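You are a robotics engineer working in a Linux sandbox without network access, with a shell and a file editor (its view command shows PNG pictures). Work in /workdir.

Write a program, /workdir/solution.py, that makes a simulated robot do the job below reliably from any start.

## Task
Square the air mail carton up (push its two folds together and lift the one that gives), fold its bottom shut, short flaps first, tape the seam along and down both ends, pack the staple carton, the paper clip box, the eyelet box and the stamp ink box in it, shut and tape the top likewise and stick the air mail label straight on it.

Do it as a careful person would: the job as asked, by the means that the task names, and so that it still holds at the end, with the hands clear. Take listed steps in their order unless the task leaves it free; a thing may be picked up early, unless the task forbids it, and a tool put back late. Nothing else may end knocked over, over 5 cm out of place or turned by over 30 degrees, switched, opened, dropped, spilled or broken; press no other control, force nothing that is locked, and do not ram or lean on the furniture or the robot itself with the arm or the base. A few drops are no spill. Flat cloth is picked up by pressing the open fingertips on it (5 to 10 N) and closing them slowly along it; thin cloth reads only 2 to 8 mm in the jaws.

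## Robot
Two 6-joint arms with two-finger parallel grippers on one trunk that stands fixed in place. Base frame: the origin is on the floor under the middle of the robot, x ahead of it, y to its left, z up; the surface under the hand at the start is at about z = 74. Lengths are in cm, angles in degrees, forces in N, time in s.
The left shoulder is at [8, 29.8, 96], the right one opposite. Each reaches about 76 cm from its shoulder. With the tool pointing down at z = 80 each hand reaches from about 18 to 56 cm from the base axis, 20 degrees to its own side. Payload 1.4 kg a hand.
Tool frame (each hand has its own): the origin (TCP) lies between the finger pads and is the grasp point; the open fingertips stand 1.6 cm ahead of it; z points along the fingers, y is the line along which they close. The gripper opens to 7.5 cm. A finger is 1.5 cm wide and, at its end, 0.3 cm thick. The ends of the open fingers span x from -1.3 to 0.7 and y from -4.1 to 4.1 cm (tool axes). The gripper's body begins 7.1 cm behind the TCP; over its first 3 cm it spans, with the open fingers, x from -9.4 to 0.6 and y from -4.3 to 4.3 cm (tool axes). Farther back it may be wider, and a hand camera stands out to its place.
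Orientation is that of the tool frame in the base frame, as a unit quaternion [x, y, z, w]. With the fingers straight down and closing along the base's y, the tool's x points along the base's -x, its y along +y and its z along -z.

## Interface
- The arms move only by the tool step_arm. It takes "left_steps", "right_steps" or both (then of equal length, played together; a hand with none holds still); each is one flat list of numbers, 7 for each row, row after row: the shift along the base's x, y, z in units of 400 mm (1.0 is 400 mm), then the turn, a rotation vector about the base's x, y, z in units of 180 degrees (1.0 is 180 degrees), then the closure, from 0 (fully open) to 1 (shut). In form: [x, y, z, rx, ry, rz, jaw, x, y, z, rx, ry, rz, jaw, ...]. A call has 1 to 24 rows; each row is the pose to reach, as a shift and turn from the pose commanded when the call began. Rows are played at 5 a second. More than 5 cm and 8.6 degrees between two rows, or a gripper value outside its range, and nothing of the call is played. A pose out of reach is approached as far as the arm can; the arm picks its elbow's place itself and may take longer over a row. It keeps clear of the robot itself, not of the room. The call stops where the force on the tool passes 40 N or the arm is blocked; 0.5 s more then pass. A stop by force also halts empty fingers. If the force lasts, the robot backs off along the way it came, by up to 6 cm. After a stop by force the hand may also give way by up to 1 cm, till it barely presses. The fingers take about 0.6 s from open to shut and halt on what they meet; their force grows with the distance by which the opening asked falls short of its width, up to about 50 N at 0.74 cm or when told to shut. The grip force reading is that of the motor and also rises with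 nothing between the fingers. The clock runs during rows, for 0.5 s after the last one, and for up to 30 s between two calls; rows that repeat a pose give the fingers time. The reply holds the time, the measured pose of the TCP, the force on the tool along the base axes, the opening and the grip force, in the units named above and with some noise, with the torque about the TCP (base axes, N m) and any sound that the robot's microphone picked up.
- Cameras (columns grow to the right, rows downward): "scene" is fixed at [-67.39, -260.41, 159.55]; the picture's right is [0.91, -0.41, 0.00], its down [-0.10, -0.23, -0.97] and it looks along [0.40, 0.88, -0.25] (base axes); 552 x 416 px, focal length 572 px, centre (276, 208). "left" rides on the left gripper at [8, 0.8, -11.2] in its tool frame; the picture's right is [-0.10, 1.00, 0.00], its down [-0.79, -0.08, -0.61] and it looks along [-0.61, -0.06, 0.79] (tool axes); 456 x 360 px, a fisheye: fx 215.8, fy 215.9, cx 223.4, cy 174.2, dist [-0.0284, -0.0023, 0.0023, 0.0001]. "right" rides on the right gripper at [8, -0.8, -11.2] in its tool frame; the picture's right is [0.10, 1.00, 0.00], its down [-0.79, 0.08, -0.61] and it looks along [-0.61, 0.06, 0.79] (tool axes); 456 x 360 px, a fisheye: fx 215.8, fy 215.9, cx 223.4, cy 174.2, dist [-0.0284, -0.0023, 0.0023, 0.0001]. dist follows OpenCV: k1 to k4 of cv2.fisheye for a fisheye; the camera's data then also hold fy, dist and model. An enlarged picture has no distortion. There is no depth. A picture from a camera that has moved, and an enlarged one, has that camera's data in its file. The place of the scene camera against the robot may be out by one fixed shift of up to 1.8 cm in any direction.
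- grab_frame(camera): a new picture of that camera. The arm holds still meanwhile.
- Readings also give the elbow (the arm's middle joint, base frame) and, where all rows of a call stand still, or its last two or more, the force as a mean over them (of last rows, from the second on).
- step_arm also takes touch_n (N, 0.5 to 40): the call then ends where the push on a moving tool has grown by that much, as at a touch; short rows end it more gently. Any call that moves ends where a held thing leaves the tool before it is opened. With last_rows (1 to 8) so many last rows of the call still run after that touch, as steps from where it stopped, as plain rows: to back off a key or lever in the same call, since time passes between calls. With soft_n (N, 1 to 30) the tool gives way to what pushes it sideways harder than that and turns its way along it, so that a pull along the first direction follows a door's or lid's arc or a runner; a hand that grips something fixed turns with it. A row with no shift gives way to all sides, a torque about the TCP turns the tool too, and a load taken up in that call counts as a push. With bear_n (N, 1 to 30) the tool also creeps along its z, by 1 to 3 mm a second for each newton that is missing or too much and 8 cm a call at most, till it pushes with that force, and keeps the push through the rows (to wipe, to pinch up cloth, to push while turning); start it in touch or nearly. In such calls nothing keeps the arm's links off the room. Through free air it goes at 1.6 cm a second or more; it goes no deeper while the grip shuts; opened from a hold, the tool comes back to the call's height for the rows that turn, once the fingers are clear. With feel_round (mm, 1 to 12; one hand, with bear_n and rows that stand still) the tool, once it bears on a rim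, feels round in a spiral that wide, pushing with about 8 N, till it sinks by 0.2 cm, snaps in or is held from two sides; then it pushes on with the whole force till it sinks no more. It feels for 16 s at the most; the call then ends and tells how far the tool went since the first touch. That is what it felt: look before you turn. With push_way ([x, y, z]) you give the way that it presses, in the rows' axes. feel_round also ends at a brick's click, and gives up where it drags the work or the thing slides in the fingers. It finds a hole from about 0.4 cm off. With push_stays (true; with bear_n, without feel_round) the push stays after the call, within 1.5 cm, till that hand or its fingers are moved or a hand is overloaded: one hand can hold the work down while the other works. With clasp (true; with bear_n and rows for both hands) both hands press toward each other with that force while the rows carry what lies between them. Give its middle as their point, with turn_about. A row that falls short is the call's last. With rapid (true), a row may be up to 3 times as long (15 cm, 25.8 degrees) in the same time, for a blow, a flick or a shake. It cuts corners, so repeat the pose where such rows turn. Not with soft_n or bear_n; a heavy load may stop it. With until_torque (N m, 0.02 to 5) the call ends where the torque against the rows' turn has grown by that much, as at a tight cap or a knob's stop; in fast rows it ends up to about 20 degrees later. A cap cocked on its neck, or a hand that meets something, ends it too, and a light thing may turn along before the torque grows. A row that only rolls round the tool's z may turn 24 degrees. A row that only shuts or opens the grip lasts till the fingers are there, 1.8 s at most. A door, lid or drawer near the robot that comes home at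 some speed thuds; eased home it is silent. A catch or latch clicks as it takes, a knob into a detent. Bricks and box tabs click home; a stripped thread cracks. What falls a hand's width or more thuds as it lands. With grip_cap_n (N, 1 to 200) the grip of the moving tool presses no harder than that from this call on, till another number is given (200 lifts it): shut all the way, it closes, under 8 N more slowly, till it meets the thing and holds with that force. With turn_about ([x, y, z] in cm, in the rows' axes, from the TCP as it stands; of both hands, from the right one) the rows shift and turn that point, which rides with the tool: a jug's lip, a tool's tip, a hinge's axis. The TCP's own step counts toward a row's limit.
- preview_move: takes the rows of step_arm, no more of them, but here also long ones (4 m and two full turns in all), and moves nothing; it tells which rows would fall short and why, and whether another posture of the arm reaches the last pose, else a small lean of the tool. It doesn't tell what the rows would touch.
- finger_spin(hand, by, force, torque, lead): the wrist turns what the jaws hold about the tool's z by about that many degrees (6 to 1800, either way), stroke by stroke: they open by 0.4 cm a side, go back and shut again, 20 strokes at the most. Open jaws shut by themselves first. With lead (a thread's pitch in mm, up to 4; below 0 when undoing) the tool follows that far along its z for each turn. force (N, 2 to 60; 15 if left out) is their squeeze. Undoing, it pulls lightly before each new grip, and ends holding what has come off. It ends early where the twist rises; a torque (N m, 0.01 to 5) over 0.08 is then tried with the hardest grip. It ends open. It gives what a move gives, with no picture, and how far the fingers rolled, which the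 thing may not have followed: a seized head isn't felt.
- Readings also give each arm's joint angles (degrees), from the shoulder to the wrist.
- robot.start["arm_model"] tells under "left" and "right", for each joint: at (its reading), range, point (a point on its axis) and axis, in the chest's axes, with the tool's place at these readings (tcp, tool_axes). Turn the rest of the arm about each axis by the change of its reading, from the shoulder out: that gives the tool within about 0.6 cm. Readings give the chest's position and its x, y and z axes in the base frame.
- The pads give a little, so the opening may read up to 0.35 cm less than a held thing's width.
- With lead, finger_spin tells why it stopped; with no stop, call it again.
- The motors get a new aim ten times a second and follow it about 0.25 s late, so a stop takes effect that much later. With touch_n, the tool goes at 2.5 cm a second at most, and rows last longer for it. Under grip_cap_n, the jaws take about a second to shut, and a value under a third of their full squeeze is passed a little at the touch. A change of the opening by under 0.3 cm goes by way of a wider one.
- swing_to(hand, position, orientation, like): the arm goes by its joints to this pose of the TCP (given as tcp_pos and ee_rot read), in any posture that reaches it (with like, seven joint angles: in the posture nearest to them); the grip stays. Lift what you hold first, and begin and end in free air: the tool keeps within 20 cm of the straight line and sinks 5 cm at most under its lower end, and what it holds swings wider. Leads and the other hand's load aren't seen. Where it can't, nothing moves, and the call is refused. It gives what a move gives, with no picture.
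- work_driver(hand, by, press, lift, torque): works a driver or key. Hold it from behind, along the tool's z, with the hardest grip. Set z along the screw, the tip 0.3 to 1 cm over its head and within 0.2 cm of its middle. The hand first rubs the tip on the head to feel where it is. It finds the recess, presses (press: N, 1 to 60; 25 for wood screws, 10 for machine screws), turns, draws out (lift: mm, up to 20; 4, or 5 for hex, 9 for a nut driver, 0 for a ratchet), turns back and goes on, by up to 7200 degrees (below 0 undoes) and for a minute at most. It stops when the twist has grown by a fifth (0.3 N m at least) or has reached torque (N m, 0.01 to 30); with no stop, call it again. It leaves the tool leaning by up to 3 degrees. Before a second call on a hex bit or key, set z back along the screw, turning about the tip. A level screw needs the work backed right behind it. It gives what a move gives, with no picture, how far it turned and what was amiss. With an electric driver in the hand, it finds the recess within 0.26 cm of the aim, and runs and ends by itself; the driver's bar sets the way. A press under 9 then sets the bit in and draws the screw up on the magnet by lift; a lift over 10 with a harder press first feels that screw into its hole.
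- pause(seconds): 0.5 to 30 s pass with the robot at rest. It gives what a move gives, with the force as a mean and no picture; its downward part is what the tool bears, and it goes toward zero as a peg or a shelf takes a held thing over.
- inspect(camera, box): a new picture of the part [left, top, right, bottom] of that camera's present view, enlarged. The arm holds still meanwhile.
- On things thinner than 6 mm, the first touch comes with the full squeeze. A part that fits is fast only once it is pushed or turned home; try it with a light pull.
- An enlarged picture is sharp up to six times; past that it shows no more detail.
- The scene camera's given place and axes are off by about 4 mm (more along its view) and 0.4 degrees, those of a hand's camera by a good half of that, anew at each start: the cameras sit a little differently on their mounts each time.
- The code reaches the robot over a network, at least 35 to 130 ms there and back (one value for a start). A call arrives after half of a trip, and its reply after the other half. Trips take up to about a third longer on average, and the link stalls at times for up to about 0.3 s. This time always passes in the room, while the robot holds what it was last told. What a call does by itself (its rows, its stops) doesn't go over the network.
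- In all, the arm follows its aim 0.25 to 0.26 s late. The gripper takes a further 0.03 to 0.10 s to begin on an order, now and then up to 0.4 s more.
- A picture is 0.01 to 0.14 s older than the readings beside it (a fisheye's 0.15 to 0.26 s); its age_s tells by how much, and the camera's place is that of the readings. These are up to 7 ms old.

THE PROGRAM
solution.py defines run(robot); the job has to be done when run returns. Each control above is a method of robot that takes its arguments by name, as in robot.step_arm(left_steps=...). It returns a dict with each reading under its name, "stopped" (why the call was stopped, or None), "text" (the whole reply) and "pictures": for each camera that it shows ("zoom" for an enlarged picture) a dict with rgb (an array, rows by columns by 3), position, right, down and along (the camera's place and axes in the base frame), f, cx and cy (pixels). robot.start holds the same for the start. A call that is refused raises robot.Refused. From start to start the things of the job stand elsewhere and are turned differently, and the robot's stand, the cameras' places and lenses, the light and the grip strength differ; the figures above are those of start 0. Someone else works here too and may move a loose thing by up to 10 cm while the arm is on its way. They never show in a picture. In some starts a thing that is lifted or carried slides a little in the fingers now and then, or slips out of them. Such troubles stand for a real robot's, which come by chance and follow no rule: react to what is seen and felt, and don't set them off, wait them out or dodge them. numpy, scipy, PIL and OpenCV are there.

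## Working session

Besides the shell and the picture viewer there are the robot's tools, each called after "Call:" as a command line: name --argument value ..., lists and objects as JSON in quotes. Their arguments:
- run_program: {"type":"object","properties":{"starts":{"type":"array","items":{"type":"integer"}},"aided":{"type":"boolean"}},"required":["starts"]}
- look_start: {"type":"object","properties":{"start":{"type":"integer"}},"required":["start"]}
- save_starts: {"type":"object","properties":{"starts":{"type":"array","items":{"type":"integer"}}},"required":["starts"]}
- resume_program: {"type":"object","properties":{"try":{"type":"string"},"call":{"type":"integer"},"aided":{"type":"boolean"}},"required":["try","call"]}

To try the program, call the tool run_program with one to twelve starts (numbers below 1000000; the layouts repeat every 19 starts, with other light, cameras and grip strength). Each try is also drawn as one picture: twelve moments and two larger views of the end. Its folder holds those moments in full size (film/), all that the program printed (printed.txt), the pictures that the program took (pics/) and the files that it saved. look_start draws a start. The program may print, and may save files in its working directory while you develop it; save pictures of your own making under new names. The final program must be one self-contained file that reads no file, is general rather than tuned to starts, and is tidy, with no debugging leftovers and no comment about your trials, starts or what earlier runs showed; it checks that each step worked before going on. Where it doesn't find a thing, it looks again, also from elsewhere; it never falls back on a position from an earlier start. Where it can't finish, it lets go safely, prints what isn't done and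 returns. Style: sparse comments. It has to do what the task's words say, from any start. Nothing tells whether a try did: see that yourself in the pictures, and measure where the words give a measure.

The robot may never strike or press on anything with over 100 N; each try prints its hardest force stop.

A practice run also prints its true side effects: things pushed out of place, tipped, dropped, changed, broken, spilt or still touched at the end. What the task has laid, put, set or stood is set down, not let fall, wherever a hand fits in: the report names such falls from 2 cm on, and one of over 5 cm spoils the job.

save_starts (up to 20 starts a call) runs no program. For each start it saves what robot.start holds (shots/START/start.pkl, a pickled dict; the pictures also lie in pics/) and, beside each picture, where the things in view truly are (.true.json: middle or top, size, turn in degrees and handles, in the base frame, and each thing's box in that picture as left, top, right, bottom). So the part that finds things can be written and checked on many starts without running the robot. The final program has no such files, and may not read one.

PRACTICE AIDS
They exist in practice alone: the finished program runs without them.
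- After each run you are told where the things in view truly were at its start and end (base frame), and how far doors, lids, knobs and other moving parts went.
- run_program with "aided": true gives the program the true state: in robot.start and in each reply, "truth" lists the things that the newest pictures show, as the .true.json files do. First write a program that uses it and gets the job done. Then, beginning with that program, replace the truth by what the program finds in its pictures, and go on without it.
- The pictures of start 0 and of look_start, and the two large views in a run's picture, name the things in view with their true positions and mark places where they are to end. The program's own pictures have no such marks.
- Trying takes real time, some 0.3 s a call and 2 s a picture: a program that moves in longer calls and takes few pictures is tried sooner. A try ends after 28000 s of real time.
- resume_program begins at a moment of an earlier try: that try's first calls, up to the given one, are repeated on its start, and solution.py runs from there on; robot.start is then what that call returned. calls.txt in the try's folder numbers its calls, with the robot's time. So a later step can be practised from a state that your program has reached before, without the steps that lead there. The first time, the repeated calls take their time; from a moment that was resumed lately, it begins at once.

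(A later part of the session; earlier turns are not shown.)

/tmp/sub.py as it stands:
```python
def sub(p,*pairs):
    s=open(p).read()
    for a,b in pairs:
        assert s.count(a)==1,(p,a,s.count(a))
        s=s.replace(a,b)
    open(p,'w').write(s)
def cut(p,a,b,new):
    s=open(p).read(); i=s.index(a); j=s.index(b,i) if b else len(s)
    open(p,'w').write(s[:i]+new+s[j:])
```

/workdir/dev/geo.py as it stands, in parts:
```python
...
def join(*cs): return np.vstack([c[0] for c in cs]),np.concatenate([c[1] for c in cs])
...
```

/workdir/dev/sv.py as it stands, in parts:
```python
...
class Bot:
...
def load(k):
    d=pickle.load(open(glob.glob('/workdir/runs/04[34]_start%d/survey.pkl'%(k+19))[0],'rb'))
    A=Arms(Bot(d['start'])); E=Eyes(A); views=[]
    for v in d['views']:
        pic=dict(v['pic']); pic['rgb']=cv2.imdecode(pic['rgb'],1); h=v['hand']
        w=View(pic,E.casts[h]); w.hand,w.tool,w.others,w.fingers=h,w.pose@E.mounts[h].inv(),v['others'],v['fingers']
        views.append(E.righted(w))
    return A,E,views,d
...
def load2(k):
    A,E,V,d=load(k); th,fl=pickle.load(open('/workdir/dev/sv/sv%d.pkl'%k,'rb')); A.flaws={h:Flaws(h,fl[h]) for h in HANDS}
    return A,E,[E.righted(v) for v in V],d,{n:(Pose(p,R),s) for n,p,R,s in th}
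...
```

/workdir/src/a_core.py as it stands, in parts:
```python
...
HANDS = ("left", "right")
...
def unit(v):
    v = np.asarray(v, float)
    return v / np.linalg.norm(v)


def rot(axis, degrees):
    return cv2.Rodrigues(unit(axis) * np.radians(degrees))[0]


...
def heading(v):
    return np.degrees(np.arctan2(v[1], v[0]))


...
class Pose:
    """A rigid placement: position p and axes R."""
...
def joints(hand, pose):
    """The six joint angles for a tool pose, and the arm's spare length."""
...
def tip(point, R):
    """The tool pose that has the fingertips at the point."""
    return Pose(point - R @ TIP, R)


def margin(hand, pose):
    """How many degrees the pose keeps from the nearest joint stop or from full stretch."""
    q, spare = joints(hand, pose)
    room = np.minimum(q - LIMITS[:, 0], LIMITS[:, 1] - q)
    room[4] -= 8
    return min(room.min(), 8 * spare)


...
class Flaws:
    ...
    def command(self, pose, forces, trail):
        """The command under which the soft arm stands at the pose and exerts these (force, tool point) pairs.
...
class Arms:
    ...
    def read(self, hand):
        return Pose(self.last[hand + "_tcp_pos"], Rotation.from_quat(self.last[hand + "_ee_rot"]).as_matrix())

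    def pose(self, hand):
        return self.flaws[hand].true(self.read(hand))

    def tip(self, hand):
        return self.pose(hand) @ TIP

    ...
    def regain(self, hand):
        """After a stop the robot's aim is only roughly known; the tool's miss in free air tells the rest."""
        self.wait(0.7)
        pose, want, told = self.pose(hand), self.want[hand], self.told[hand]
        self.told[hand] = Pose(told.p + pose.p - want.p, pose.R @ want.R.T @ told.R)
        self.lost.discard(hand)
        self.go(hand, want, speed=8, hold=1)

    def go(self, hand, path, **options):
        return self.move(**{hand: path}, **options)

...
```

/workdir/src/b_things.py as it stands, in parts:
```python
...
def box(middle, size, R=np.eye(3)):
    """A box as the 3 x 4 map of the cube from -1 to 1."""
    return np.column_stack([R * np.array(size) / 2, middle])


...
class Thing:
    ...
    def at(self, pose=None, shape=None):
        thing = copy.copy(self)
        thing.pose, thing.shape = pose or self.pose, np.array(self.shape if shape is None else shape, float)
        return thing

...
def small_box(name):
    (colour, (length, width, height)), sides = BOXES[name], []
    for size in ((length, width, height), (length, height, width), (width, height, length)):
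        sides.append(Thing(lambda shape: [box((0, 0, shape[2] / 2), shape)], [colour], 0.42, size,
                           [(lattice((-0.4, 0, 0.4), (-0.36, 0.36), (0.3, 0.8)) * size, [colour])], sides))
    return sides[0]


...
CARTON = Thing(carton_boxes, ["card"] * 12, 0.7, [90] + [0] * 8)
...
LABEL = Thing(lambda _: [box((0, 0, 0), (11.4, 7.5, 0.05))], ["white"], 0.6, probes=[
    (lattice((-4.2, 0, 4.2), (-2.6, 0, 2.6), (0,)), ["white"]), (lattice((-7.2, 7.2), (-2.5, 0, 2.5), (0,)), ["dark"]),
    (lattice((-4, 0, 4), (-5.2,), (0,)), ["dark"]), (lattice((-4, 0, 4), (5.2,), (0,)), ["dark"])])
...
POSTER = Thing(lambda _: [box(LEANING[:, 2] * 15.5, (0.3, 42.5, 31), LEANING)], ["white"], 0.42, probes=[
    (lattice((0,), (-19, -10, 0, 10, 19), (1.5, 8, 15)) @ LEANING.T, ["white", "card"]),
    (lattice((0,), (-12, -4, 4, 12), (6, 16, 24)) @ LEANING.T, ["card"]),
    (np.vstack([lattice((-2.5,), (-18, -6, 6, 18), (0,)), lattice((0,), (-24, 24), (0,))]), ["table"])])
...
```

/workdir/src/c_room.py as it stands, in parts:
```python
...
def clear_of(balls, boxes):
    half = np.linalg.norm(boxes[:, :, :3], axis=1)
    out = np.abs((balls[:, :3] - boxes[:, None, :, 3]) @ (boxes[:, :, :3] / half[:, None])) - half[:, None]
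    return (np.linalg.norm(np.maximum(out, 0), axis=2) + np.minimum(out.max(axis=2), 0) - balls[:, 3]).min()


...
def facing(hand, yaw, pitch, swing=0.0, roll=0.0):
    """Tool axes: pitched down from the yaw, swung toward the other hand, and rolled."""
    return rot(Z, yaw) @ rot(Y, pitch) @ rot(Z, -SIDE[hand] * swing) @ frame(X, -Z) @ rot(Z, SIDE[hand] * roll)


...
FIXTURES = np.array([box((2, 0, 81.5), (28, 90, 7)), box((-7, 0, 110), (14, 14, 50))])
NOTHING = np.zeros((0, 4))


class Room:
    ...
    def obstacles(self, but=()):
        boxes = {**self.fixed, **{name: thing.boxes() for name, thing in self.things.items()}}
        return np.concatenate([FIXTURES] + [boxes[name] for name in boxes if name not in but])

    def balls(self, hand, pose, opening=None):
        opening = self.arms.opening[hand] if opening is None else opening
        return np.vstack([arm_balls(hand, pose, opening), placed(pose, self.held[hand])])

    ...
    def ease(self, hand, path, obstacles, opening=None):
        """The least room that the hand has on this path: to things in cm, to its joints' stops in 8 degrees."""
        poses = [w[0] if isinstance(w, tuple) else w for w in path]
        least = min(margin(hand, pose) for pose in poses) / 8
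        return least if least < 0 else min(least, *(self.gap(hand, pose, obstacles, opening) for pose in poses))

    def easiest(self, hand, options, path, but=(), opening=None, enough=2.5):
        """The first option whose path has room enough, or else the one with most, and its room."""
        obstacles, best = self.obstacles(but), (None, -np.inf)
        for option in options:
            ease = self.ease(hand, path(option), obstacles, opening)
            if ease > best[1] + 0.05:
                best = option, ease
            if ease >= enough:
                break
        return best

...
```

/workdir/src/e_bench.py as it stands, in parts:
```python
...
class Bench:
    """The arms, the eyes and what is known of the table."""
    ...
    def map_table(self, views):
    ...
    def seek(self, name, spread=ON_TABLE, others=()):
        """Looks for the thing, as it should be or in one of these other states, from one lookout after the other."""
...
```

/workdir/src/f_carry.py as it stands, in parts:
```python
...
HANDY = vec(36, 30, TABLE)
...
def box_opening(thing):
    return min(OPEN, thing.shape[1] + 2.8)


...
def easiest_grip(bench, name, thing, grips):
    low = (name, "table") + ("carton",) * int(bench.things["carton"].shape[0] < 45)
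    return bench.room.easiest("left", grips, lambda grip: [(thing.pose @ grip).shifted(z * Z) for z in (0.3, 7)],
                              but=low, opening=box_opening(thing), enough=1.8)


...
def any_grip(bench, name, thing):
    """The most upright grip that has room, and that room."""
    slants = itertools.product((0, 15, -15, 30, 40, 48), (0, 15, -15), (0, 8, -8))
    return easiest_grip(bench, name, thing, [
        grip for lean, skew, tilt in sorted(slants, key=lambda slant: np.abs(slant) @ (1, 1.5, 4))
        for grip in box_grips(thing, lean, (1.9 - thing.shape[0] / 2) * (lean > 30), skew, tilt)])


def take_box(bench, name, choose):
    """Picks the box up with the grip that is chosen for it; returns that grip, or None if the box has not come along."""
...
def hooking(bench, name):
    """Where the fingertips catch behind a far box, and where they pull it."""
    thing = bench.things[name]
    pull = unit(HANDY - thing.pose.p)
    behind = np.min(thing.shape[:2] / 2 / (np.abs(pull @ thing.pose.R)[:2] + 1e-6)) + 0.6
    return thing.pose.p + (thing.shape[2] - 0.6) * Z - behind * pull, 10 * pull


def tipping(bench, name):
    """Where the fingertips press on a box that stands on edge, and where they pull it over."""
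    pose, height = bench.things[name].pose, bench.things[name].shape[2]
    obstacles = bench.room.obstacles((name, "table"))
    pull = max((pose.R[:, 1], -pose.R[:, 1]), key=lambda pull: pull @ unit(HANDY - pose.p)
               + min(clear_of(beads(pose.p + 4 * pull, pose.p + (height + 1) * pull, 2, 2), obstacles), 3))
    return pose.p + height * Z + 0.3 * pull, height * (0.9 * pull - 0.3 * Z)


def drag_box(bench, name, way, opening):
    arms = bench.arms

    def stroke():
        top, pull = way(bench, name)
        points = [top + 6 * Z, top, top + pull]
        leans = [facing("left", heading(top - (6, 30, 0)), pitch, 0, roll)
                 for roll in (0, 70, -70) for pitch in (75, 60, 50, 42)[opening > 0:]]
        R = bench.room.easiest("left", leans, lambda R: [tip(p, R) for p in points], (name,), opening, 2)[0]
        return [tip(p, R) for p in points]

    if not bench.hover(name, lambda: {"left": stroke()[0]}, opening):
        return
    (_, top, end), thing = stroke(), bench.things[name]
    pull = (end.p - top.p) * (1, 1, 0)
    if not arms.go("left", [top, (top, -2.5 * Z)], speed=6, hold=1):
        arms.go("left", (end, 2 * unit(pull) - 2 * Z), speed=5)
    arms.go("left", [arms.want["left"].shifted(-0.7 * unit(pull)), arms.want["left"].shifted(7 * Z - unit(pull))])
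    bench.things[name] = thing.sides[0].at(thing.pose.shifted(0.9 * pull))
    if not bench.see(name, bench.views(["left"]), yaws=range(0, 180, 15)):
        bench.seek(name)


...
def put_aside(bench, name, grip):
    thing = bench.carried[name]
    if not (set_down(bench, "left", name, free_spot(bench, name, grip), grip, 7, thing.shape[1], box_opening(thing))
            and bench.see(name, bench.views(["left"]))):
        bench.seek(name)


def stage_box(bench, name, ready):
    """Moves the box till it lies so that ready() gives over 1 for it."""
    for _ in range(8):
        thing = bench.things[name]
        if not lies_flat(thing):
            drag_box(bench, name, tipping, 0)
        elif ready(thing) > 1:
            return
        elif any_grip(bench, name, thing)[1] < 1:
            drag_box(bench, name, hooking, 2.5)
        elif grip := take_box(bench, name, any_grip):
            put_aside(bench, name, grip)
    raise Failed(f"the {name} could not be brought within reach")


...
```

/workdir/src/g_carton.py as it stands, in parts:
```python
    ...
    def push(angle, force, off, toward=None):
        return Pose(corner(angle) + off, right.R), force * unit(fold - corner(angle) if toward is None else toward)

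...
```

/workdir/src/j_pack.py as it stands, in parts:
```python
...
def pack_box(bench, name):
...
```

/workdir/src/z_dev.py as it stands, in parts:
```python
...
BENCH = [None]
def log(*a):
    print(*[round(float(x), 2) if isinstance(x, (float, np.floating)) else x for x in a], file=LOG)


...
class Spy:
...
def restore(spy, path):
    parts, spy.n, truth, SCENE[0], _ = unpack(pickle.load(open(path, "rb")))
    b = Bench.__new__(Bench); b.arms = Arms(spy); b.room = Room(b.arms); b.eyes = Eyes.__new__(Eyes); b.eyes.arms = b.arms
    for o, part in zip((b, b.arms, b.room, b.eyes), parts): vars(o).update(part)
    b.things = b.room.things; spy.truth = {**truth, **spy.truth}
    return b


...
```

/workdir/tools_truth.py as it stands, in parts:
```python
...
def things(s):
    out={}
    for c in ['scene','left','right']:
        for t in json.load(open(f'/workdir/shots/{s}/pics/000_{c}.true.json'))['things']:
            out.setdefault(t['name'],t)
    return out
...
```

```bash
cd /workdir && python3 - <<'E'
import re,glob,numpy as np
n=0
for f in sorted(glob.glob('runs/04[5-9]*/log.txt')+glob.glob('runs/05*/log.txt')):
    last={}; lines=open(f).read().split('\n'); n+=1
    for i,l in enumerate(lines):
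        m=re.match(r'\[(\d+)\] SEE (.+?) \(([-\d.]+) ([-\d.]+) [-\d.]+\) hd (-?\d+)',l)
        if not m or 'UNSURE' in l: continue
        name=m[2]; p=np.array([float(m[3]),float(m[4])])
        if name in last and np.linalg.norm(p-last[name][0])>2.5:
            between=' '.join(lines[last[name][1]:i])
            acts=set(re.findall(r'\] ~?([a-z_]+):',between))
            if not acts&{'set_down','drag_box','herd','push_round','open_flat','slide_flat','turn_over','put_in','lay_label','quarter','clasp'} or 'seek' in l:
                print(f.split('/')[1],m[1],name,last[name][0],p,'%.1f'%np.linalg.norm(p-last[name][0]),'seek' in l,sorted(acts)[:9])
        last[name]=p,i
print(n)
E
sed -n '/^def restore/,/^def dev_run/p' src/z_dev.py
```

```text
045_start40 58 stamp ink box [67.8 33.7] [58.8 33. ] 9.0 False ['draw_near']
045_start44 50 staple carton [33.8 25.2] [28.2 26.2] 5.7 False ['let_go', 'seek_box', 'take_box', 'take_up']
045_start47 62 paper clip box [61.4 25.4] [55.3 26. ] 6.1 False ['let_go', 'seek_box', 'take_box', 'take_up']
045_start52 58 stamp ink box [68.3 34.9] [59.8 33.9] 8.6 False ['draw_near']
045_start54 72 stamp ink box [67.6 17.2] [59.4 21.2] 9.1 False ['draw_near']
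046_start38 115 carton [43.9  6.3] [42.1  1.4] 5.2 True ['spy_seek', 'turn_over']
046_start39 101 carton [42.6  7. ] [42.4  1.6] 5.4 True ['spy_seek', 'turn_over']
046_start42 93 carton [43.3 11.5] [42.   1.8] 9.8 True ['spy_seek', 'turn_over']
046_start44 111 carton [35.2  6.7] [35.7  1.8] 4.9 True ['spy_seek', 'turn_over']
046_start47 163 carton [44.6  5.5] [43.5  1.7] 4.0 True ['spy_seek', 'turn_over']
046_start54 76 stamp ink box [67.5 17.4] [58.5 21.3] 9.8 False ['draw_near']
046_start54 127 carton [43.   6.1] [42.1  1.9] 4.3 True ['spy_seek', 'turn_over']
048_start59 118 carton [43.1  6.1] [42.1  1.8] 4.4 True ['spy_seek', 'turn_over']
048_start59 292 gun [ 46.2 -53.4] [ 43.2 -52.8] 3.1 True ['heard', 'hold_down', 'lay_tape', 'let_go', 'pin', 'roll', 'roll_strip', 'set_down', 'spy_seek']
048_start60 131 carton [43.3  7.2] [42.1  1.6] 5.7 True ['spy_seek', 'turn_over']
048_start62 115 carton [43.7 12.3] [42.   1.9] 10.5 True ['spy_seek', 'turn_over']
048_start62 333 carton [41.8  2.1] [44.3  0.4] 3.0 False ['check_flaps', 'fold_long']
048_start62 360 carton [42.4  2.1] [45.6  0.4] 3.6 False ['check_flaps', 'fold_long']
048_start62 378 carton [45.7  0.5] [43.   2.9] 3.6 True ['herd', 'spy_seek']
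048_start62 392 carton [43.   2.8] [46.4  0.9] 3.9 False ['check_flaps', 'fold_long']
048_start62 413 carton [46.5  0.9] [42.6  2.9] 4.4 True ['herd', 'spy_seek']
048_start62 436 carton [42.6  2.9] [46.1  0. ] 4.5 False ['check_flaps', 'fold_long']
048_start64 54 staple carton [29.5 23.4] [22.7 20.1] 7.6 False ['let_go', 'seek_box', 'take_box', 'take_up']
048_start64 117 carton [42.7  7.2] [42.1  2. ] 5.2 True ['spy_seek', 'turn_over']
048_start65 93 carton [43.7  6.2] [41.9  1.7] 4.8 True ['spy_seek', 'turn_over']
048_start67 121 carton [44.4  7.5] [42.9  1.7] 6.0 True ['spy_seek', 'turn_over']
048_start68 121 carton [42.7  7.2] [42.3  1.5] 5.7 True ['spy_seek', 'turn_over']
048_start69 121 carton [42.8  7.6] [42.2  1.6] 6.0 True ['spy_seek', 'turn_over']
048_start70 107 carton [43.3  8.2] [42.2  1.7] 6.6 True ['spy_seek', 'turn_over']
048_start70 249 paper clip box [43.8 42.2] [40.4 37.4] 5.9 False ['let_go', 'pack_box', 'seek_box', 'take_box', 'take_up']
048_start71 117 carton [43.8  6.1] [42.2  1.8] 4.6 True ['spy_seek', 'turn_over']
048_start71 237 staple carton [41.7 33.8] [46.2 33.1] 4.6 True ['spy_seek']
048_start72 121 carton [43.1  6.2] [42.1  1.5] 4.8 True ['spy_seek', 'turn_over']
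048_start72 265 paper clip box [47.1 51.3] [39.9 49.9] 7.3 False ['let_go', 'pack_box', 'seek_box', 'take_box', 'take_up']
048_start74 137 carton [42.3  7.4] [42.1  1.9] 5.5 True ['spy_seek', 'turn_over']
048_start74 420 carton [43.2  2. ] [40.8  3.1] 2.6 False ['check_flaps', 'fold_long']
051_start58 96 carton [43.3  6.8] [42.2  1.6] 5.3 True ['spy_seek', 'turn_over']
051_start60 145 carton [43.1  6.7] [42.5  1.9] 4.8 True ['spy_seek', 'turn_over']
051_start61 93 carton [43.3 11.8] [42.  2.] 9.9 True ['spy_seek', 'turn_over']
051_start62 125 carton [43.9 12.3] [41.8  1.9] 10.6 True ['spy_seek', 'turn_over']
051_start63 125 carton [35.5  6.8] [35.7  1.9] 4.9 True ['spy_seek', 'turn_over']
051_start66 136 carton [44.8  6.4] [43.3  1.7] 4.9 True ['spy_seek', 'turn_over']
051_start69 125 carton [43.6  7.8] [42.1  1.8] 6.2 True ['spy_seek', 'turn_over']
051_start72 121 carton [42.9  5.8] [41.9  1.8] 4.1 True ['spy_seek', 'turn_over']
051_start73 127 carton [43.1  6.4] [41.9  1.9] 4.7 True ['spy_seek', 'turn_over']
051_start73 207 gun [ 49.8 -35.1] [ 47.5 -22.5] 12.8 True ['heard', 'hold_down', 'lay_tape', 'let_go', 'pin', 'regain', 'roll', 'roll_strip', 'set_down']
051_start75 144 carton [43.5  6.4] [41.8  1.4] 5.3 True ['spy_seek', 'turn_over']
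051_start76 53 staple carton [48.8 23.9] [55.8 18.3] 9.0 True ['let_go', 'spy_seek', 'take_up']
051_start76 126 carton [43.8  6.2] [42.2  1.6] 4.9 True ['spy_seek', 'turn_over']
051_start78 116 carton [43.   6.1] [42.4  1.7] 4.4 True ['spy_seek', 'turn_over']
051_start78 250 staple carton [36.2 33.3] [30.5 37.3] 7.0 True ['let_go', 'spy_seek', 'take_up']
053_start115 95 carton [43.   7.1] [42.3  1.6] 5.5 True ['spy_seek', 'turn_over']
053_start117 129 carton [42.8  6.8] [41.8  1.6] 5.3 True ['spy_seek', 'turn_over']
053_start120 126 carton [35.5  6.6] [35.7  1.8] 4.8 True ['spy_seek', 'turn_over']
053_start120 299 eyelet box [28.5 34.6] [25.  35.2] 3.6 True ['heard', 'let_go', 'put_in', 'regain', 'spy_seek', 'take_up']
055_start126 121 carton [43.1  8.6] [41.9  1.6] 7.1 True ['spy_seek', 'turn_over']
055_start127 107 carton [42.9  8.1] [42.5  1.9] 6.2 True ['spy_seek', 'turn_over']
055_start128 128 carton [43.6  5.8] [42.3  1.6] 4.4 True ['spy_seek', 'turn_over']
055_start129 123 carton [42.9  5.7] [42.   1.6] 4.2 True ['spy_seek', 'turn_over']
055_start130 127 carton [43.   6.4] [41.9  1.7] 4.8 True ['spy_seek', 'turn_over']
055_start131 141 carton [42.6  8. ] [42.1  1.6] 6.4 True ['spy_seek', 'turn_over']
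055_start132 135 carton [42.9  6.1] [42.2  1.5] 4.7 True ['spy_seek', 'turn_over']
055_start132 280 paper clip box [54.6 43.3] [53.7 33.2] 10.1 True ['let_go', 'spy_seek', 'take_up']
055_start133 119 carton [43.8  6.2] [42.1  1.5] 5.0 True ['spy_seek', 'turn_over']
055_start134 108 carton [42.2  9.2] [42.  2.] 7.2 True ['spy_seek', 'turn_over']
055_start137 97 carton [42.5 12.7] [41.9  3.8] 8.9 True ['spy_seek', 'turn_over']
055_start138 155 carton [40.8  6. ] [42.4  1.8] 4.5 True ['spy_seek', 'turn_over']
055_start139 112 carton [35.3  6.6] [35.8  1.9] 4.7 True ['spy_seek', 'turn_over']
055_start139 307 eyelet box [27.2 33.6] [20.2 26.7] 9.8 True ['let_go', 'spy_seek', 'take_up']
59
def restore(spy, path):
    parts, spy.n, truth, SCENE[0], _ = unpack(pickle.load(open(path, "rb")))
    b = Bench.__new__(Bench); b.arms = Arms(spy); b.room = Room(b.arms); b.eyes = Eyes.__new__(Eyes); b.eyes.arms = b.arms
    for o, part in zip((b, b.arms, b.room, b.eyes), parts): vars(o).update(part)
    b.things = b.room.things; spy.truth = {**truth, **spy.truth}
    return b


def dev_run(robot, last=99, resume=None):
```

```bash
cd /workdir && grep -n "easiest(" src/*.py | cut -c1-150; cat > /tmp/near2.py <<'E'
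exec(open('/workdir/dev/sv.py').read())
A,E,V,d,F=load2(6)
b=Bench(Bot(d['start']))
for n,(p,s) in F.items():
    if n in ('label','poster'): b.things[n]={'label':LABEL,'poster':POSTER}[n].at(p)
b.map_table(V[:8]); print('near',b.near,b.left_end)
b.things['carton']=CARTON.at(Pose((36,2,79.3),rot(Z,90)),[88,90,90,90,90,0,0,0,0])
name='eyelet box'
b.things[name]=small_box(name).at(Pose((20.2,26.7,74),rot(Z,77)))
top,pull=hooking(b,name); print(top,pull)
for roll in (0,70,-70):
  for pitch in (60,50,42):
    R=facing('left',heading(top-(6,30,0)),pitch,0,roll)
    print(roll,pitch,['%.1f/%.0f'%(clear_of(b.room.balls('left',tip(p,R),2.5)[6:],FIXTURES),margin('left',tip(p,R))) for p in (top+6*Z,top,top+pull)],tip(top+6*Z,R).p)
b.room.fixed['berth']=[box((2,0,81.5),(30,92,9))]
for pos in ((20.2,26.7),(18,27),(18,18),(18,38),(20,17),(16,30),(21,12)):
  b.things[name]=small_box(name).at(Pose((*pos,74),rot(Z,90)))
  top,pull=hooking(b,name); res=[]
  obs=b.room.obstacles((name,))
  for ontop in (0,1):
   if ontop: top=b.things[name].pose.p+2.8*Z
   res=[]
   for yaw in ('sh','pull'):
    for roll in (0,45,-45,70,-70,90,-90):
     for pitch in (75,90,100,110,120):
      for op in (0,2.5):
        R=facing('left',heading(top-(6,30,0)) if yaw=='sh' else 0,pitch,0,roll)
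        res.append((round(b.room.ease('left',[tip(p,R) for p in (top+6*Z,top,top+pull)],obs,op),1),yaw,roll,pitch,op))
   print(pos,'top' if ontop else 'hook',sorted(res,reverse=True)[:6])
E
python3 /tmp/near2.py
```

```text
src/c_room.py:100:    def easiest(self, hand, options, path, but=(), opening=None, enough=2.5):
src/f_carry.py:72:    return bench.room.easiest("right", grips, lambda grip: [(pose @ grip).shifted(z * Z) for pose in poses for z in (0, 10)],
src/f_carry.py:147:    return bench.room.easiest("left", grips, lambda grip: [(thing.pose @ grip).shifted(z * Z) for z in (0.3, 7)],
src/f_carry.py:204:        R = bench.room.easiest("left", leans, lambda R: [tip(p, R) for p in points], (name,), opening, 2)[0]
src/g_carton.py:52:            R = bench.room.easiest(h, leans, lambda R: [tip(p, R) for p in points], but=("carton", "table"), opening=0)[0]
src/k_label.py:45:        lid, lay = room.easiest("right", lids, lambda lid: [laying(label_place(lid), grip, a) for a in (0, 60)], ("carton",), 1.5, 2
near 15.0 71.0
[17.46 26.13 76.2 ] [9.79 2.04 0.  ]
0 60 ['-0.7/5', '-3.4/-9', '-3.4/7'] [16.53 26.44 83.49]
0 50 ['-1.1/-5', '-4.8/-32', '-4.8/-3'] [16.34 26.51 83.3 ]
0 42 ['-2.1/-28', '-6.1/-70', '-2.8/-10'] [16.2  26.55 83.12]
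70 60 ['-1.3/2', '-5.0/-11', '2.0/-1'] [16.7  26.58 83.55]
70 50 ['-1.9/-1', '-5.1/-15', '0.7/-11'] [16.49 26.65 83.38]
70 42 ['-2.2/-2', '-5.1/-12', '-0.7/-80'] [16.35 26.7  83.22]
-70 60 ['-1.3/2', '-5.0/-11', '-0.9/6'] [16.58 26.22 83.55]
-70 50 ['-1.9/-1', '-4.7/-15', '-2.8/-2'] [16.37 26.3  83.38]
-70 42 ['-2.1/-2', '-5.1/-12', '-4.4/-6'] [16.23 26.34 83.22]
(20.2, 26.7) hook [(np.float64(0.3), 'sh', 70, 120, 0), (np.float64(0.3), 'pull', 90, 120, 0), (np.float64(0.3), 'pull', -90, 120, 0), (np.float64(0.2), 'sh', -90, 120, 0), (np.float64(0.2), 'pull', 70, 120, 0), (np.float64(0.2), 'pull', -70, 120, 0)]
(20.2, 26.7) top [(np.float64(2.7), 'sh', -90, 120, 0), (np.float64(2.7), 'pull', 90, 120, 0), (np.float64(2.7), 'pull', -90, 120, 0), (np.float64(2.6), 'sh', 70, 120, 0), (np.float64(2.6), 'sh', 45, 120, 0), (np.float64(2.6), 'sh', 45, 110, 0)]
(18, 27) hook [(np.float64(-0.0), 'pull', 70, 75, 2.5), (np.float64(-0.0), 'pull', 70, 75, 0), (np.float64(-0.1), 'sh', 0, 75, 2.5), (np.float64(-0.1), 'sh', 0, 75, 0), (np.float64(-0.1), 'pull', 0, 75, 2.5), (np.float64(-0.1), 'pull', 0, 75, 0)]
(18, 27) top [(np.float64(0.7), 'sh', 70, 120, 0), (np.float64(0.7), 'pull', 90, 120, 0), (np.float64(0.7), 'pull', -90, 120, 0), (np.float64(0.6), 'sh', -90, 120, 0), (np.float64(0.6), 'pull', 70, 120, 0), (np.float64(0.6), 'pull', -70, 120, 0)]
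(18, 18) hook [(np.float64(-0.2), 'pull', -90, 110, 2.5), (np.float64(-0.2), 'pull', -90, 110, 0), (np.float64(-1.0), 'pull', -90, 100, 2.5), (np.float64(-1.0), 'pull', -90, 100, 0), (np.float64(-1.1), 'pull', -70, 75, 2.5), (np.float64(-1.1), 'pull', -70, 75, 0)]
(18, 18) top [(np.float64(0.6), 'pull', -70, 120, 0), (np.float64(0.4), 'pull', -45, 120, 0), (np.float64(0.4), 'pull', -70, 110, 0), (np.float64(0.4), 'pull', -90, 120, 0), (np.float64(0.3), 'pull', -45, 110, 0), (np.float64(0.2), 'pull', 0, 100, 2.5)]
(18, 38) hook [(np.float64(-0.3), 'sh', 90, 75, 2.5), (np.float64(-0.3), 'sh', 90, 75, 0), (np.float64(-0.3), 'sh', -90, 75, 2.5), (np.float64(-0.3), 'sh', -90, 75, 0), (np.float64(-0.4), 'pull', 70, 75, 2.5), (np.float64(-0.4), 'pull', 70, 75, 0)]
(18, 38) top [(np.float64(0.7), 'pull', 90, 120, 0), (np.float64(0.7), 'pull', -90, 120, 0), (np.float64(0.6), 'sh', -45, 120, 0), (np.float64(0.6), 'pull', 70, 120, 0), (np.float64(0.6), 'pull', -70, 120, 0), (np.float64(0.4), 'sh', 90, 120, 0)]
(20, 17) hook [(np.float64(-0.1), 'pull', -45, 120, 0), (np.float64(-0.2), 'pull', -70, 110, 0), (np.float64(-0.2), 'pull', -90, 110, 2.5), (np.float64(-0.2), 'pull', -90, 110, 0), (np.float64(-0.4), 'pull', -45, 110, 0), (np.float64(-0.6), 'pull', -70, 75, 2.5)]
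(20, 17) top [(np.float64(2.0), 'pull', -45, 110, 0), (np.float64(1.7), 'pull', -45, 120, 2.5), (np.float64(1.7), 'pull', -45, 120, 0), (np.float64(1.5), 'pull', -45, 110, 2.5), (np.float64(1.4), 'pull', -45, 100, 0), (np.float64(1.3), 'pull', -45, 100, 2.5)]
(16, 30) hook [(np.float64(-0.5), 'sh', 0, 75, 2.5), (np.float64(-0.5), 'sh', 0, 75, 0), (np.float64(-0.5), 'pull', 0, 75, 2.5), (np.float64(-0.5), 'pull', 0, 75, 0), (np.float64(-0.6), 'sh', 45, 75, 2.5), (np.float64(-0.6), 'sh', 45, 75, 0)]
(16, 30) top [(np.float64(-0.1), 'sh', 45, 75, 2.5), (np.float64(-0.1), 'sh', 45, 75, 0), (np.float64(-0.1), 'sh', -45, 75, 2.5), (np.float64(-0.1), 'sh', -45, 75, 0), (np.float64(-0.1), 'pull', 45, 75, 2.5), (np.float64(-0.1), 'pull', 45, 75, 0)]
(21, 12) hook [(np.float64(-0.2), 'sh', -70, 90, 2.5), (np.float64(-0.2), 'sh', -70, 90, 0), (np.float64(-0.3), 'pull', -70, 90, 2.5), (np.float64(-0.3), 'pull', -70, 90, 0), (np.float64(-0.4), 'pull', 0, 90, 2.5), (np.float64(-0.4), 'pull', 0, 90, 0)]
(21, 12) top [(np.float64(0.2), 'sh', -70, 75, 2.5), (np.float64(0.2), 'sh', -70, 75, 0), (np.float64(0.2), 'pull', -45, 90, 2.5), (np.float64(0.2), 'pull', -45, 90, 0), (np.float64(0.1), 'sh', -45, 75, 2.5), (np.float64(0.1), 'sh', -45, 75, 0)]
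```

```bash
cd /workdir && cat > /tmp/e.py <<'E'
exec(open('/tmp/sub.py').read())
sub('src/c_room.py',
('''NOTHING = np.zeros((0, 4))
''','''BERTH = box((2, 0, 81.5), (30, 92, 9))
NOTHING = np.zeros((0, 4))
'''),
('''    def easiest(self, hand, options, path, but=(), opening=None, enough=2.5):''','''    def easiest(self, hand, options, path, but=(), opening=None, enough=2.5, also=()):'''),
('''        obstacles, best = self.obstacles(but), (None, -np.inf)
''','''        obstacles, best = np.array([*self.obstacles(but), *also]), (None, -np.inf)
'''))
sub('src/f_carry.py',
('''but=low, opening=box_opening(thing), enough=1.8)''','''but=low, opening=box_opening(thing), enough=1.8, also=[BERTH])'''),
('''def tipping(bench, name):''','''def sliding(bench, name):
    """Where the fingertips press on a box that lies too near the robot, and where they pull it."""
    thing = bench.things[name]
    return thing.pose.p + thing.shape[2] * Z, 7 * unit(HANDY - thing.pose.p)


def tipping(bench, name):'''),
('''def drag_box(bench, name, way, opening):''','''def drag_box(bench, name, way, opening=0.0, press=2.0):'''),
('''        R = bench.room.easiest("left", leans, lambda R: [tip(p, R) for p in points], (name,), opening, 2)[0]
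''','''        leans += [facing("left", 0, pitch, 0, roll) for pitch in (100, 110, 120) for roll in (-45, 45, -80, 80)]
        R = bench.room.easiest("left", leans, lambda R: [tip(p, R) for p in points], (name,), opening, 2, [BERTH])[0]
'''),
('''[top, (top, -2.5 * Z)], speed=6, hold=1):
        arms.go("left", (end, 2 * unit(pull) - 2 * Z), speed=5)''','''[top, (top, -(press + 0.5) * Z)], speed=6, hold=1):
        arms.go("left", (end, 2 * unit(pull) - press * Z), speed=5)'''),
('''            drag_box(bench, name, tipping, 0)''','''            drag_box(bench, name, tipping)'''),
('''        elif any_grip(bench, name, thing)[1] < 1:
            drag_box(bench, name, hooking, 2.5)
        elif grip := take_box(bench, name, any_grip):
            put_aside(bench, name, grip)
''','''        elif any_grip(bench, name, thing)[1] >= 1:
            if grip := take_box(bench, name, any_grip):
                put_aside(bench, name, grip)
        elif thing.pose.p[0] < 30:
            drag_box(bench, name, sliding, press=4.5)
        else:
            drag_box(bench, name, hooking, opening=2.5)
'''))
E
python3 /tmp/e.py; sed -n '/^class Spy/,/^def /p' src/z_dev.py | head -70; grep -n "^def snap" -A12 src/z_dev.py
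cat > dev/r4.py <<'E'
def mid(robot, folder, step, call):
    spy = Spy(robot); b = BENCH[0] = restore(spy, "/workdir/runs/%s/cp_%d.pkl" % (folder, step)); spy.n = call; a = b.arms
    for h in HANDS:
        a.want[h] = a.pose(h); a.trail[h] = joints(h, a.read(h))[0]; a.opening[h] = 0.0; a.push[h] = np.zeros(3)
        a.told[h] = a.flaws[h].command(a.pose(h), [a.load[h]], a.trail[h])
    for h in HANDS: a.go(h, a.want[h], hold=1); a.regain(h)
    return b
def run(robot):
    b = mid(robot, "055_start139", 7, 307)
    try:
        for n in ("staple carton", "paper clip box"): del b.things[n]
        b.seek("eyelet box")
        for n in ("eyelet box", "stamp ink box"): pack_box(b, n)
        log("FINISHED")
    except Exception as e: log("FAILED", traceback.format_exc())
E
./mk.sh dev/r4.py
```

```text
class Spy:
    def __init__(self, robot):
        self.r, self.start, self.Refused, self.n, self.truth, self.fresh, self.t = robot, robot.start, robot.Refused, 0, {}, {}, 0
        self.note(robot.start)

    def note(self, r):
        if r.get("truth"):
            self.fresh = {t["name"].replace("air mail carton ", ""): t for t in r["truth"]}
            self.truth.update(self.fresh)
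        self.t = r.get("time_s", self.t)

    def __getattr__(self, name):
        f = getattr(self.r, name)

        def call(**k):
            self.n += 1
            r = f(**k)
            self.note(r)
            if r.get("stopped") and "as much as was asked" not in r["stopped"]:
                log("   [%d] STOP %s" % (self.n, str(r["stopped"])[:150]))
            for line in r["text"].split("\n"):
                if line and not line.startswith(("left_", "right_", "time_s", "chest", "left joints", "right joints", "taken", "stopped", "stops so far")) and "times; it has" not in line:
                    log("   [%d] %s" % (self.n, line[:200]))
            return r
        return call


def state(A, tag="", hands=HANDS):
216:def snap(at, size=50, name="s"):
217-    A, c = BENCH[0].arms, SCENE[0]
218-    d = np.array(at) - c["position"]
219-    z = d @ c["along"]
220-    u, v, s = c["cx"] + c["f"] * (d @ c["right"]) / z, c["cy"] + c["f"] * (d @ c["down"]) / z, c["f"] * size / z / 2
221-    pic = A.robot.inspect(camera="scene", box=[int(max(u - s, 0)), int(max(v - .75 * s, 0)), int(min(u + s, 552)), int(min(v + .75 * s, 416))])["pictures"]["zoom"]
222-    cv2.imwrite("s_%03d_%s.png" % (A.robot.n, name), pic["rgb"][:, :, ::-1])
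223-
224-
225-SCENE = [None]
226-KINDS = {"carton": CARTON, "gun": GUN, "label": LABEL, "poster": POSTER, **{n: small_box(n) for n in BOXES}}
227-
228-
built
```

Call:
resume_program --try "055_start139" --call 307 --aided true

```text
start 139: the program ran to its end; ended at 631 s after 54 calls; force stops 0; side effects: none; picture: runs/056_start139/film.png
truly, at the start (base frame, cm): air mail carton middle [32.2, 3.7, 74.2], turned -94.0 degrees; staple carton middle [33.9, 25.0, 75.5], turned 38.0 degrees; air mail carton inside top [27.7, 4.1, 81.3], turned -94.0 degrees; paper clip box middle [60.2, 35.9, 75.2], turned -121.0 degrees; eyelet box middle [28.7, 34.5, 75.4], turned 102.0 degrees; stamp ink box middle [46.0, 52.0, 75.7], turned -17.0 degrees; air mail label middle [57.0, -41.1, 81.5], turned -102.0 degrees; air mail carton back wall middle [31.1, -10.2, 75.1], turned to 178.0 degrees (shut 90.0, open 0.0); air mail carton back bottom flap middle [22.5, -9.6, 75.1], turned to 0.0 degrees (shut 90.0, open 0.0); air mail carton right bottom flap middle [22.7, -13.1, 74.4], turned to -0.0 degrees (shut 90.0, open 0.0); air mail carton right wall middle [30.9, -13.8, 74.4], turned to 2.0 degrees (shut 90.0, open 0.0); air mail carton front bottom flap middle [23.6, 4.4, 74.2], turned to 0.0 degrees (shut 90.0, open 0.0); air mail carton left bottom flap middle [24.2, 7.8, 74.8], turned to 0.0 degrees (shut 90.0, open 0.0); air mail carton left wall middle [32.4, 7.2, 74.8], turned to 2.0 degrees (shut 90.0, open 0.0); air mail carton back top flap middle [39.8, -10.9, 75.1], turned to 0.0 degrees (shut 90.0, open 0.0); air mail carton front top flap middle [40.8, 3.1, 74.2], turned to 0.0 degrees (shut 90.0, open 0.0)
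truly, at the end (base frame, cm): air mail carton middle [43.1, 1.8, 79.2], turned -91.0 degrees; staple carton middle [34.9, 3.3, 76.1], turned -92.0 degrees; air mail carton inside top [35.9, 2.0, 74.8], turned -91.0 degrees; paper clip box middle [33.3, -4.3, 75.9], turned 90.0 degrees; eyelet box middle [39.3, -5.1, 76.1], turned -89.0 degrees; stamp ink box middle [40.1, 2.7, 76.3], turned -92.0 degrees; air mail label middle [57.0, -41.1, 81.5], turned -102.0 degrees; air mail carton front top flap middle [43.4, 1.8, 87.9], turned to -3.9 degrees (shut 90.0, open 0.0); air mail carton back top flap middle [29.1, 1.5, 87.9], turned to 4.9 degrees (shut 90.0, open 0.0); air mail carton left top flap middle [36.2, 12.2, 87.5], turned to 1.2 degrees (shut 90.0, open 0.0); air mail carton right top flap middle [35.7, -9.1, 87.5], turned to -1.5 degrees (shut 90.0, open 0.0); air mail carton back wall middle [28.7, 1.5, 79.2], turned to 92.7 degrees (shut 90.0, open 0.0); air mail carton left wall middle [36.2, 12.3, 79.2], turned to 87.3 degrees (shut 90.0, open 0.0); air mail carton right wall middle [35.7, -9.0, 79.2], turned to 87.3 degrees (shut 90.0, open 0.0); air mail carton front bottom flap middle [39.5, 1.9, 74.2], turned to 90.1 degrees (shut 90.0, open 0.0); air mail carton back bottom flap middle [32.3, 1.4, 74.2], turned to 90.1 degrees (shut 90.0, open 0.0)
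truly, parts that move: air mail carton back wall turns from 90 (shut) to 0 (open) degrees: 178 at the start, 45 to 178 on the way, 92.7 at the end; air mail carton back bottom flap turns from 90 (shut) to 0 (open) degrees: 0 at the start, 0 to 90.4 on the way, 90.1 at the end; air mail carton right bottom flap turns from 90 (shut) to 0 (open) degrees: -0 at the start, -0 to 153.6 on the way, 89.8 at the end; air mail carton right wall turns from 90 (shut) to 0 (open) degrees: 2 at the start, 2 to 135 on the way, 87.3 at the end; air mail carton front bottom flap turns from 90 (shut) to 0 (open) degrees: 0 at the start, 0 to 90.4 on the way, 90.1 at the end; air mail carton left bottom flap turns from 90 (shut) to 0 (open) degrees: 0 at the start, 0 to 151.2 on the way, 89.8 at the end; air mail carton left wall turns from 90 (shut) to 0 (open) degrees: 2 at the start, 2 to 135 on the way, 87.3 at the end; air mail carton back top flap turns from 90 (shut) to 0 (open) degrees: 0 at the start, 0 to 15.6 on the way, 4.9 at the end
```

```bash
cd /workdir; cut -c1-135 runs/056_start139/log.txt
```

```text
[308] mid:5 | l (29.6 31.7 99.5) e(0.0 -0.0 0.0) F(0 -0 -1) w0.0  bt=5 lb=90 lw=87
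[310] regain:6 | l (29.6 31.7 99.6) e(0.0 0.0 0.0) F(1 -0 -1) w0.0  bt=5 lb=90 lw=87
[311] mid:5 | r (29.7 -31.6 99.6) e(-0.0 0.0 -0.0) F(-0 -0 0) w0.0  bt=5 lb=90 lw=87
[313] regain:6 | r (29.7 -31.6 99.6) e(-0.0 0.0 0.0) F(0 0 0) w0.0  bt=5 lb=90 lw=87
[314] ~spy_seek:3 | l (29.6 31.6 99.6) e(-0.0 -0.1 0.1) F(1 0 -0) w0.0 | r (29.7 -31.7 99.5) e(0.1 -0.0 0.0) F(2 0 1) w0.0  bt=5 lb=90 
[316] SEE eyelet box (20.3 26.7 74.0) hd 79 seek2 0.52/17 0.31/10 0.29/10 0.29/10 0.30/10 0.29/10 0.39/13 0.26/9 ERR(-0.2 0.3 -0.0)(-0.
[317] ~pack_box:3 | r (29.7 -31.7 99.5) e(0.1 -0.0 0.0) F(1 0 1) w0.0  bt=5 lb=90 lw=87 rb=90
[318] ~drag_box:12 | l (20.2 26.7 83.0) e(-0.1 -0.1 0.2) F(1 0 1) w0.0  bb=90 bt=5 fb=90 lb=90 lw=87
[319] SEE eyelet box (20.1 27.0 74.0) hd 76  0.76/25 ERR(-0.4 0.6 -0.0)(-0.0 -0.0 0.3)
[320] drag_box:16 | l (20.3 26.9 77.0) e(0.2 -0.1 0.2) F(0 -0 5) w0.0  bb=90 bt=5 fb=90 lb=90 lw=87
[321] drag_box:17 | l (27.7 28.3 77.0) e(0.6 -0.0 0.2) F(-3 -0 3) w0.0  bb=90 bt=5 fb=90 lb=90 lw=87
[322] drag_box:18 | l (25.8 28.1 84.1) e(-0.2 -0.0 0.3) F(-0 0 -1) w0.0  bb=90 bt=5 fb=90 lb=90 lw=87
[323] SEE eyelet box (27.4 28.4 74.0) hd 75  0.81/21 ERR(-0.3 0.6 -0.0)(-0.0 -0.0 -1.1)
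[324] ~take_box:5 | l (27.5 28.5 82.5) e(0.1 -0.1 0.4) F(1 -1 0) w6.7  bb=90 bt=5 fb=90 lb=90 lw=87
[325] SEE eyelet box (27.5 28.0 74.0) hd 75  0.88/43 ERR(-0.2 0.2 -0.0)(-0.0 -0.0 -0.7)
[326] take_up:4 | l (27.5 27.9 77.9) e(-0.0 -0.3 0.3) F(-0 1 1) w6.7  bb=90 bt=5 fb=90 lb=90 lw=87
[327] take_up:4 | l (27.5 27.9 75.6) e(-0.0 -0.3 0.5) F(-0 1 1) w6.7  bb=90 bt=5 fb=90 lb=90 lw=87
[328] take_up:5 | l (27.4 28.0 75.4) e(-0.1 -0.2 0.3) F(0 0 1) w3.9  bb=90 bt=5 fb=90 lb=90 lw=87
[330] take_up:9 | l (27.5 28.0 82.5) e(0.0 -0.2 0.4) F(-0 0 0) w3.9  bb=90 bt=5 fb=90 lb=90 lw=87
[332] ~put_in:15 | l (37.0 -5.1 96.6) e(0.1 -0.5 0.8) F(-1 2 -2) w3.9  bb=90 bt=5 fb=90 lw=87 rb=90
[334] SEE carton (35.8 2.1 79.3) hd 89  0.93/165 shape(87 79 93 83 93 -7 0 6 -1) ERR(-0.4 0.2 0.0)(-0.1 0.1 0.6)(-0 -11 4 -7 3 -3 -1 1 
SITS eyelet box True 0.80/32 (0.1 0.3 2.4)
[336] put_in:20 | l (38.6 -5.2 82.2) e(0.2 -0.3 0.9) F(-0 1 1) w3.9  bb=90 bt=5 fb=90 lb=90 rb=90
[337] put_in:21 | l (39.3 -5.2 76.9) e(0.2 -0.3 0.6) F(1 0 1) w3.9  bb=90 bt=5 fb=90 lb=90 rb=90
[338] let_go:3 | l (39.1 -5.1 76.7) e(0.1 -0.2 0.4) F(0 2 2) w3.9  bb=90 bt=5 fb=90 lb=90 rb=90
[339] let_go:4 | l (39.3 -5.2 76.9) e(0.3 -0.3 0.6) F(-0 0 1) w4.7  bb=90 bt=5 fb=90 lb=90 rb=90
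[340] put_in:27 | l (37.1 -4.9 95.6) e(0.1 -0.0 -0.2) F(-0 -0 -2) w4.7  bb=90 bt=5 fb=90 rb=90
INSIDE eyelet box True ('(-6.9 -3.9 1.6)', -89.0, 0) (-6.4, -3.8)
[342] ~pack_box:3 | r (29.6 -31.8 99.5) e(0.0 -0.1 -0.1) F(0 0 -0) w0.0  bb=90 bt=5 fb=90 rb=90
[344] ~take_box:5 | l (46.5 51.9 83.4) e(0.1 -0.2 0.7) F(-2 -1 -1) w6.3  bt=5 rb=90
[345] SEE stamp ink box (46.1 52.5 74.0) hd 163  0.88/46 ERR(0.1 0.5 -0.0)(0.0 -0.0 0.2)
[346] take_up:4 | l (47.2 52.2 78.8) e(0.1 -0.1 0.6) F(-0 -0 1) w6.3  bt=5 lw=87 rb=90
[347] take_up:4 | l (47.1 52.3 76.2) e(0.1 -0.0 0.5) F(1 2 0) w6.3  bt=5 lw=87 rb=90
[348] take_up:5 | l (46.9 52.3 75.9) e(-0.1 0.1 0.2) F(-1 -0 1) w3.3  bt=5 lw=87 rb=90
[350] take_up:9 | l (46.9 52.3 82.9) e(-0.1 0.1 0.2) F(-2 -1 -2) w3.3  bt=5 lw=87 rb=90
[352] ~put_in:15 | l (37.8 2.0 96.9) e(-0.1 -0.3 0.4) F(-1 2 -1) w3.3  bb=90 bt=5 fb=90 lb=90 lw=87
[354] SEE carton (36.0 1.9 79.3) hd 88  0.81/165 shape(87 79 93 85 93 -5 -1 5 -0) ERR(-0.1 -0.0 0.0)(-0.0 -0.0 0.0)(-0 -11 4 -5 3 -1 -2
SITS stamp ink box True 0.78/35 (0.3 0.0 -0.6)
[356] put_in:20 | l (39.1 1.6 82.4) e(0.1 -0.3 0.7) F(-1 1 1) w3.3  bb=90 bt=5 fb=90 lb=90 lw=87
[357] put_in:21 | l (39.9 1.7 77.3) e(0.2 -0.2 0.6) F(0 1 0) w3.3  bb=90 bt=5 fb=90 lb=90 lw=87 rb=90
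[358] let_go:3 | l (39.8 1.8 77.1) e(0.1 -0.2 0.4) F(1 -1 -0) w3.3  bb=90 bt=5 fb=90 lb=90 lw=87 rb=90
[359] let_go:4 | l (40.1 1.7 77.2) e(0.4 -0.2 0.5) F(0 0 1) w4.1  bb=90 fb=90 lb=90 lw=87 rb=90
[360] put_in:27 | l (37.9 2.1 96.3) e(-0.2 0.1 -0.2) F(1 -0 0) w4.1  bb=90 bt=5 fb=90 lw=87
INSIDE stamp ink box True ('(1.3 -4.0 1.8)', -92.0, 3) (1.4, -4.2)
FINISHED
```

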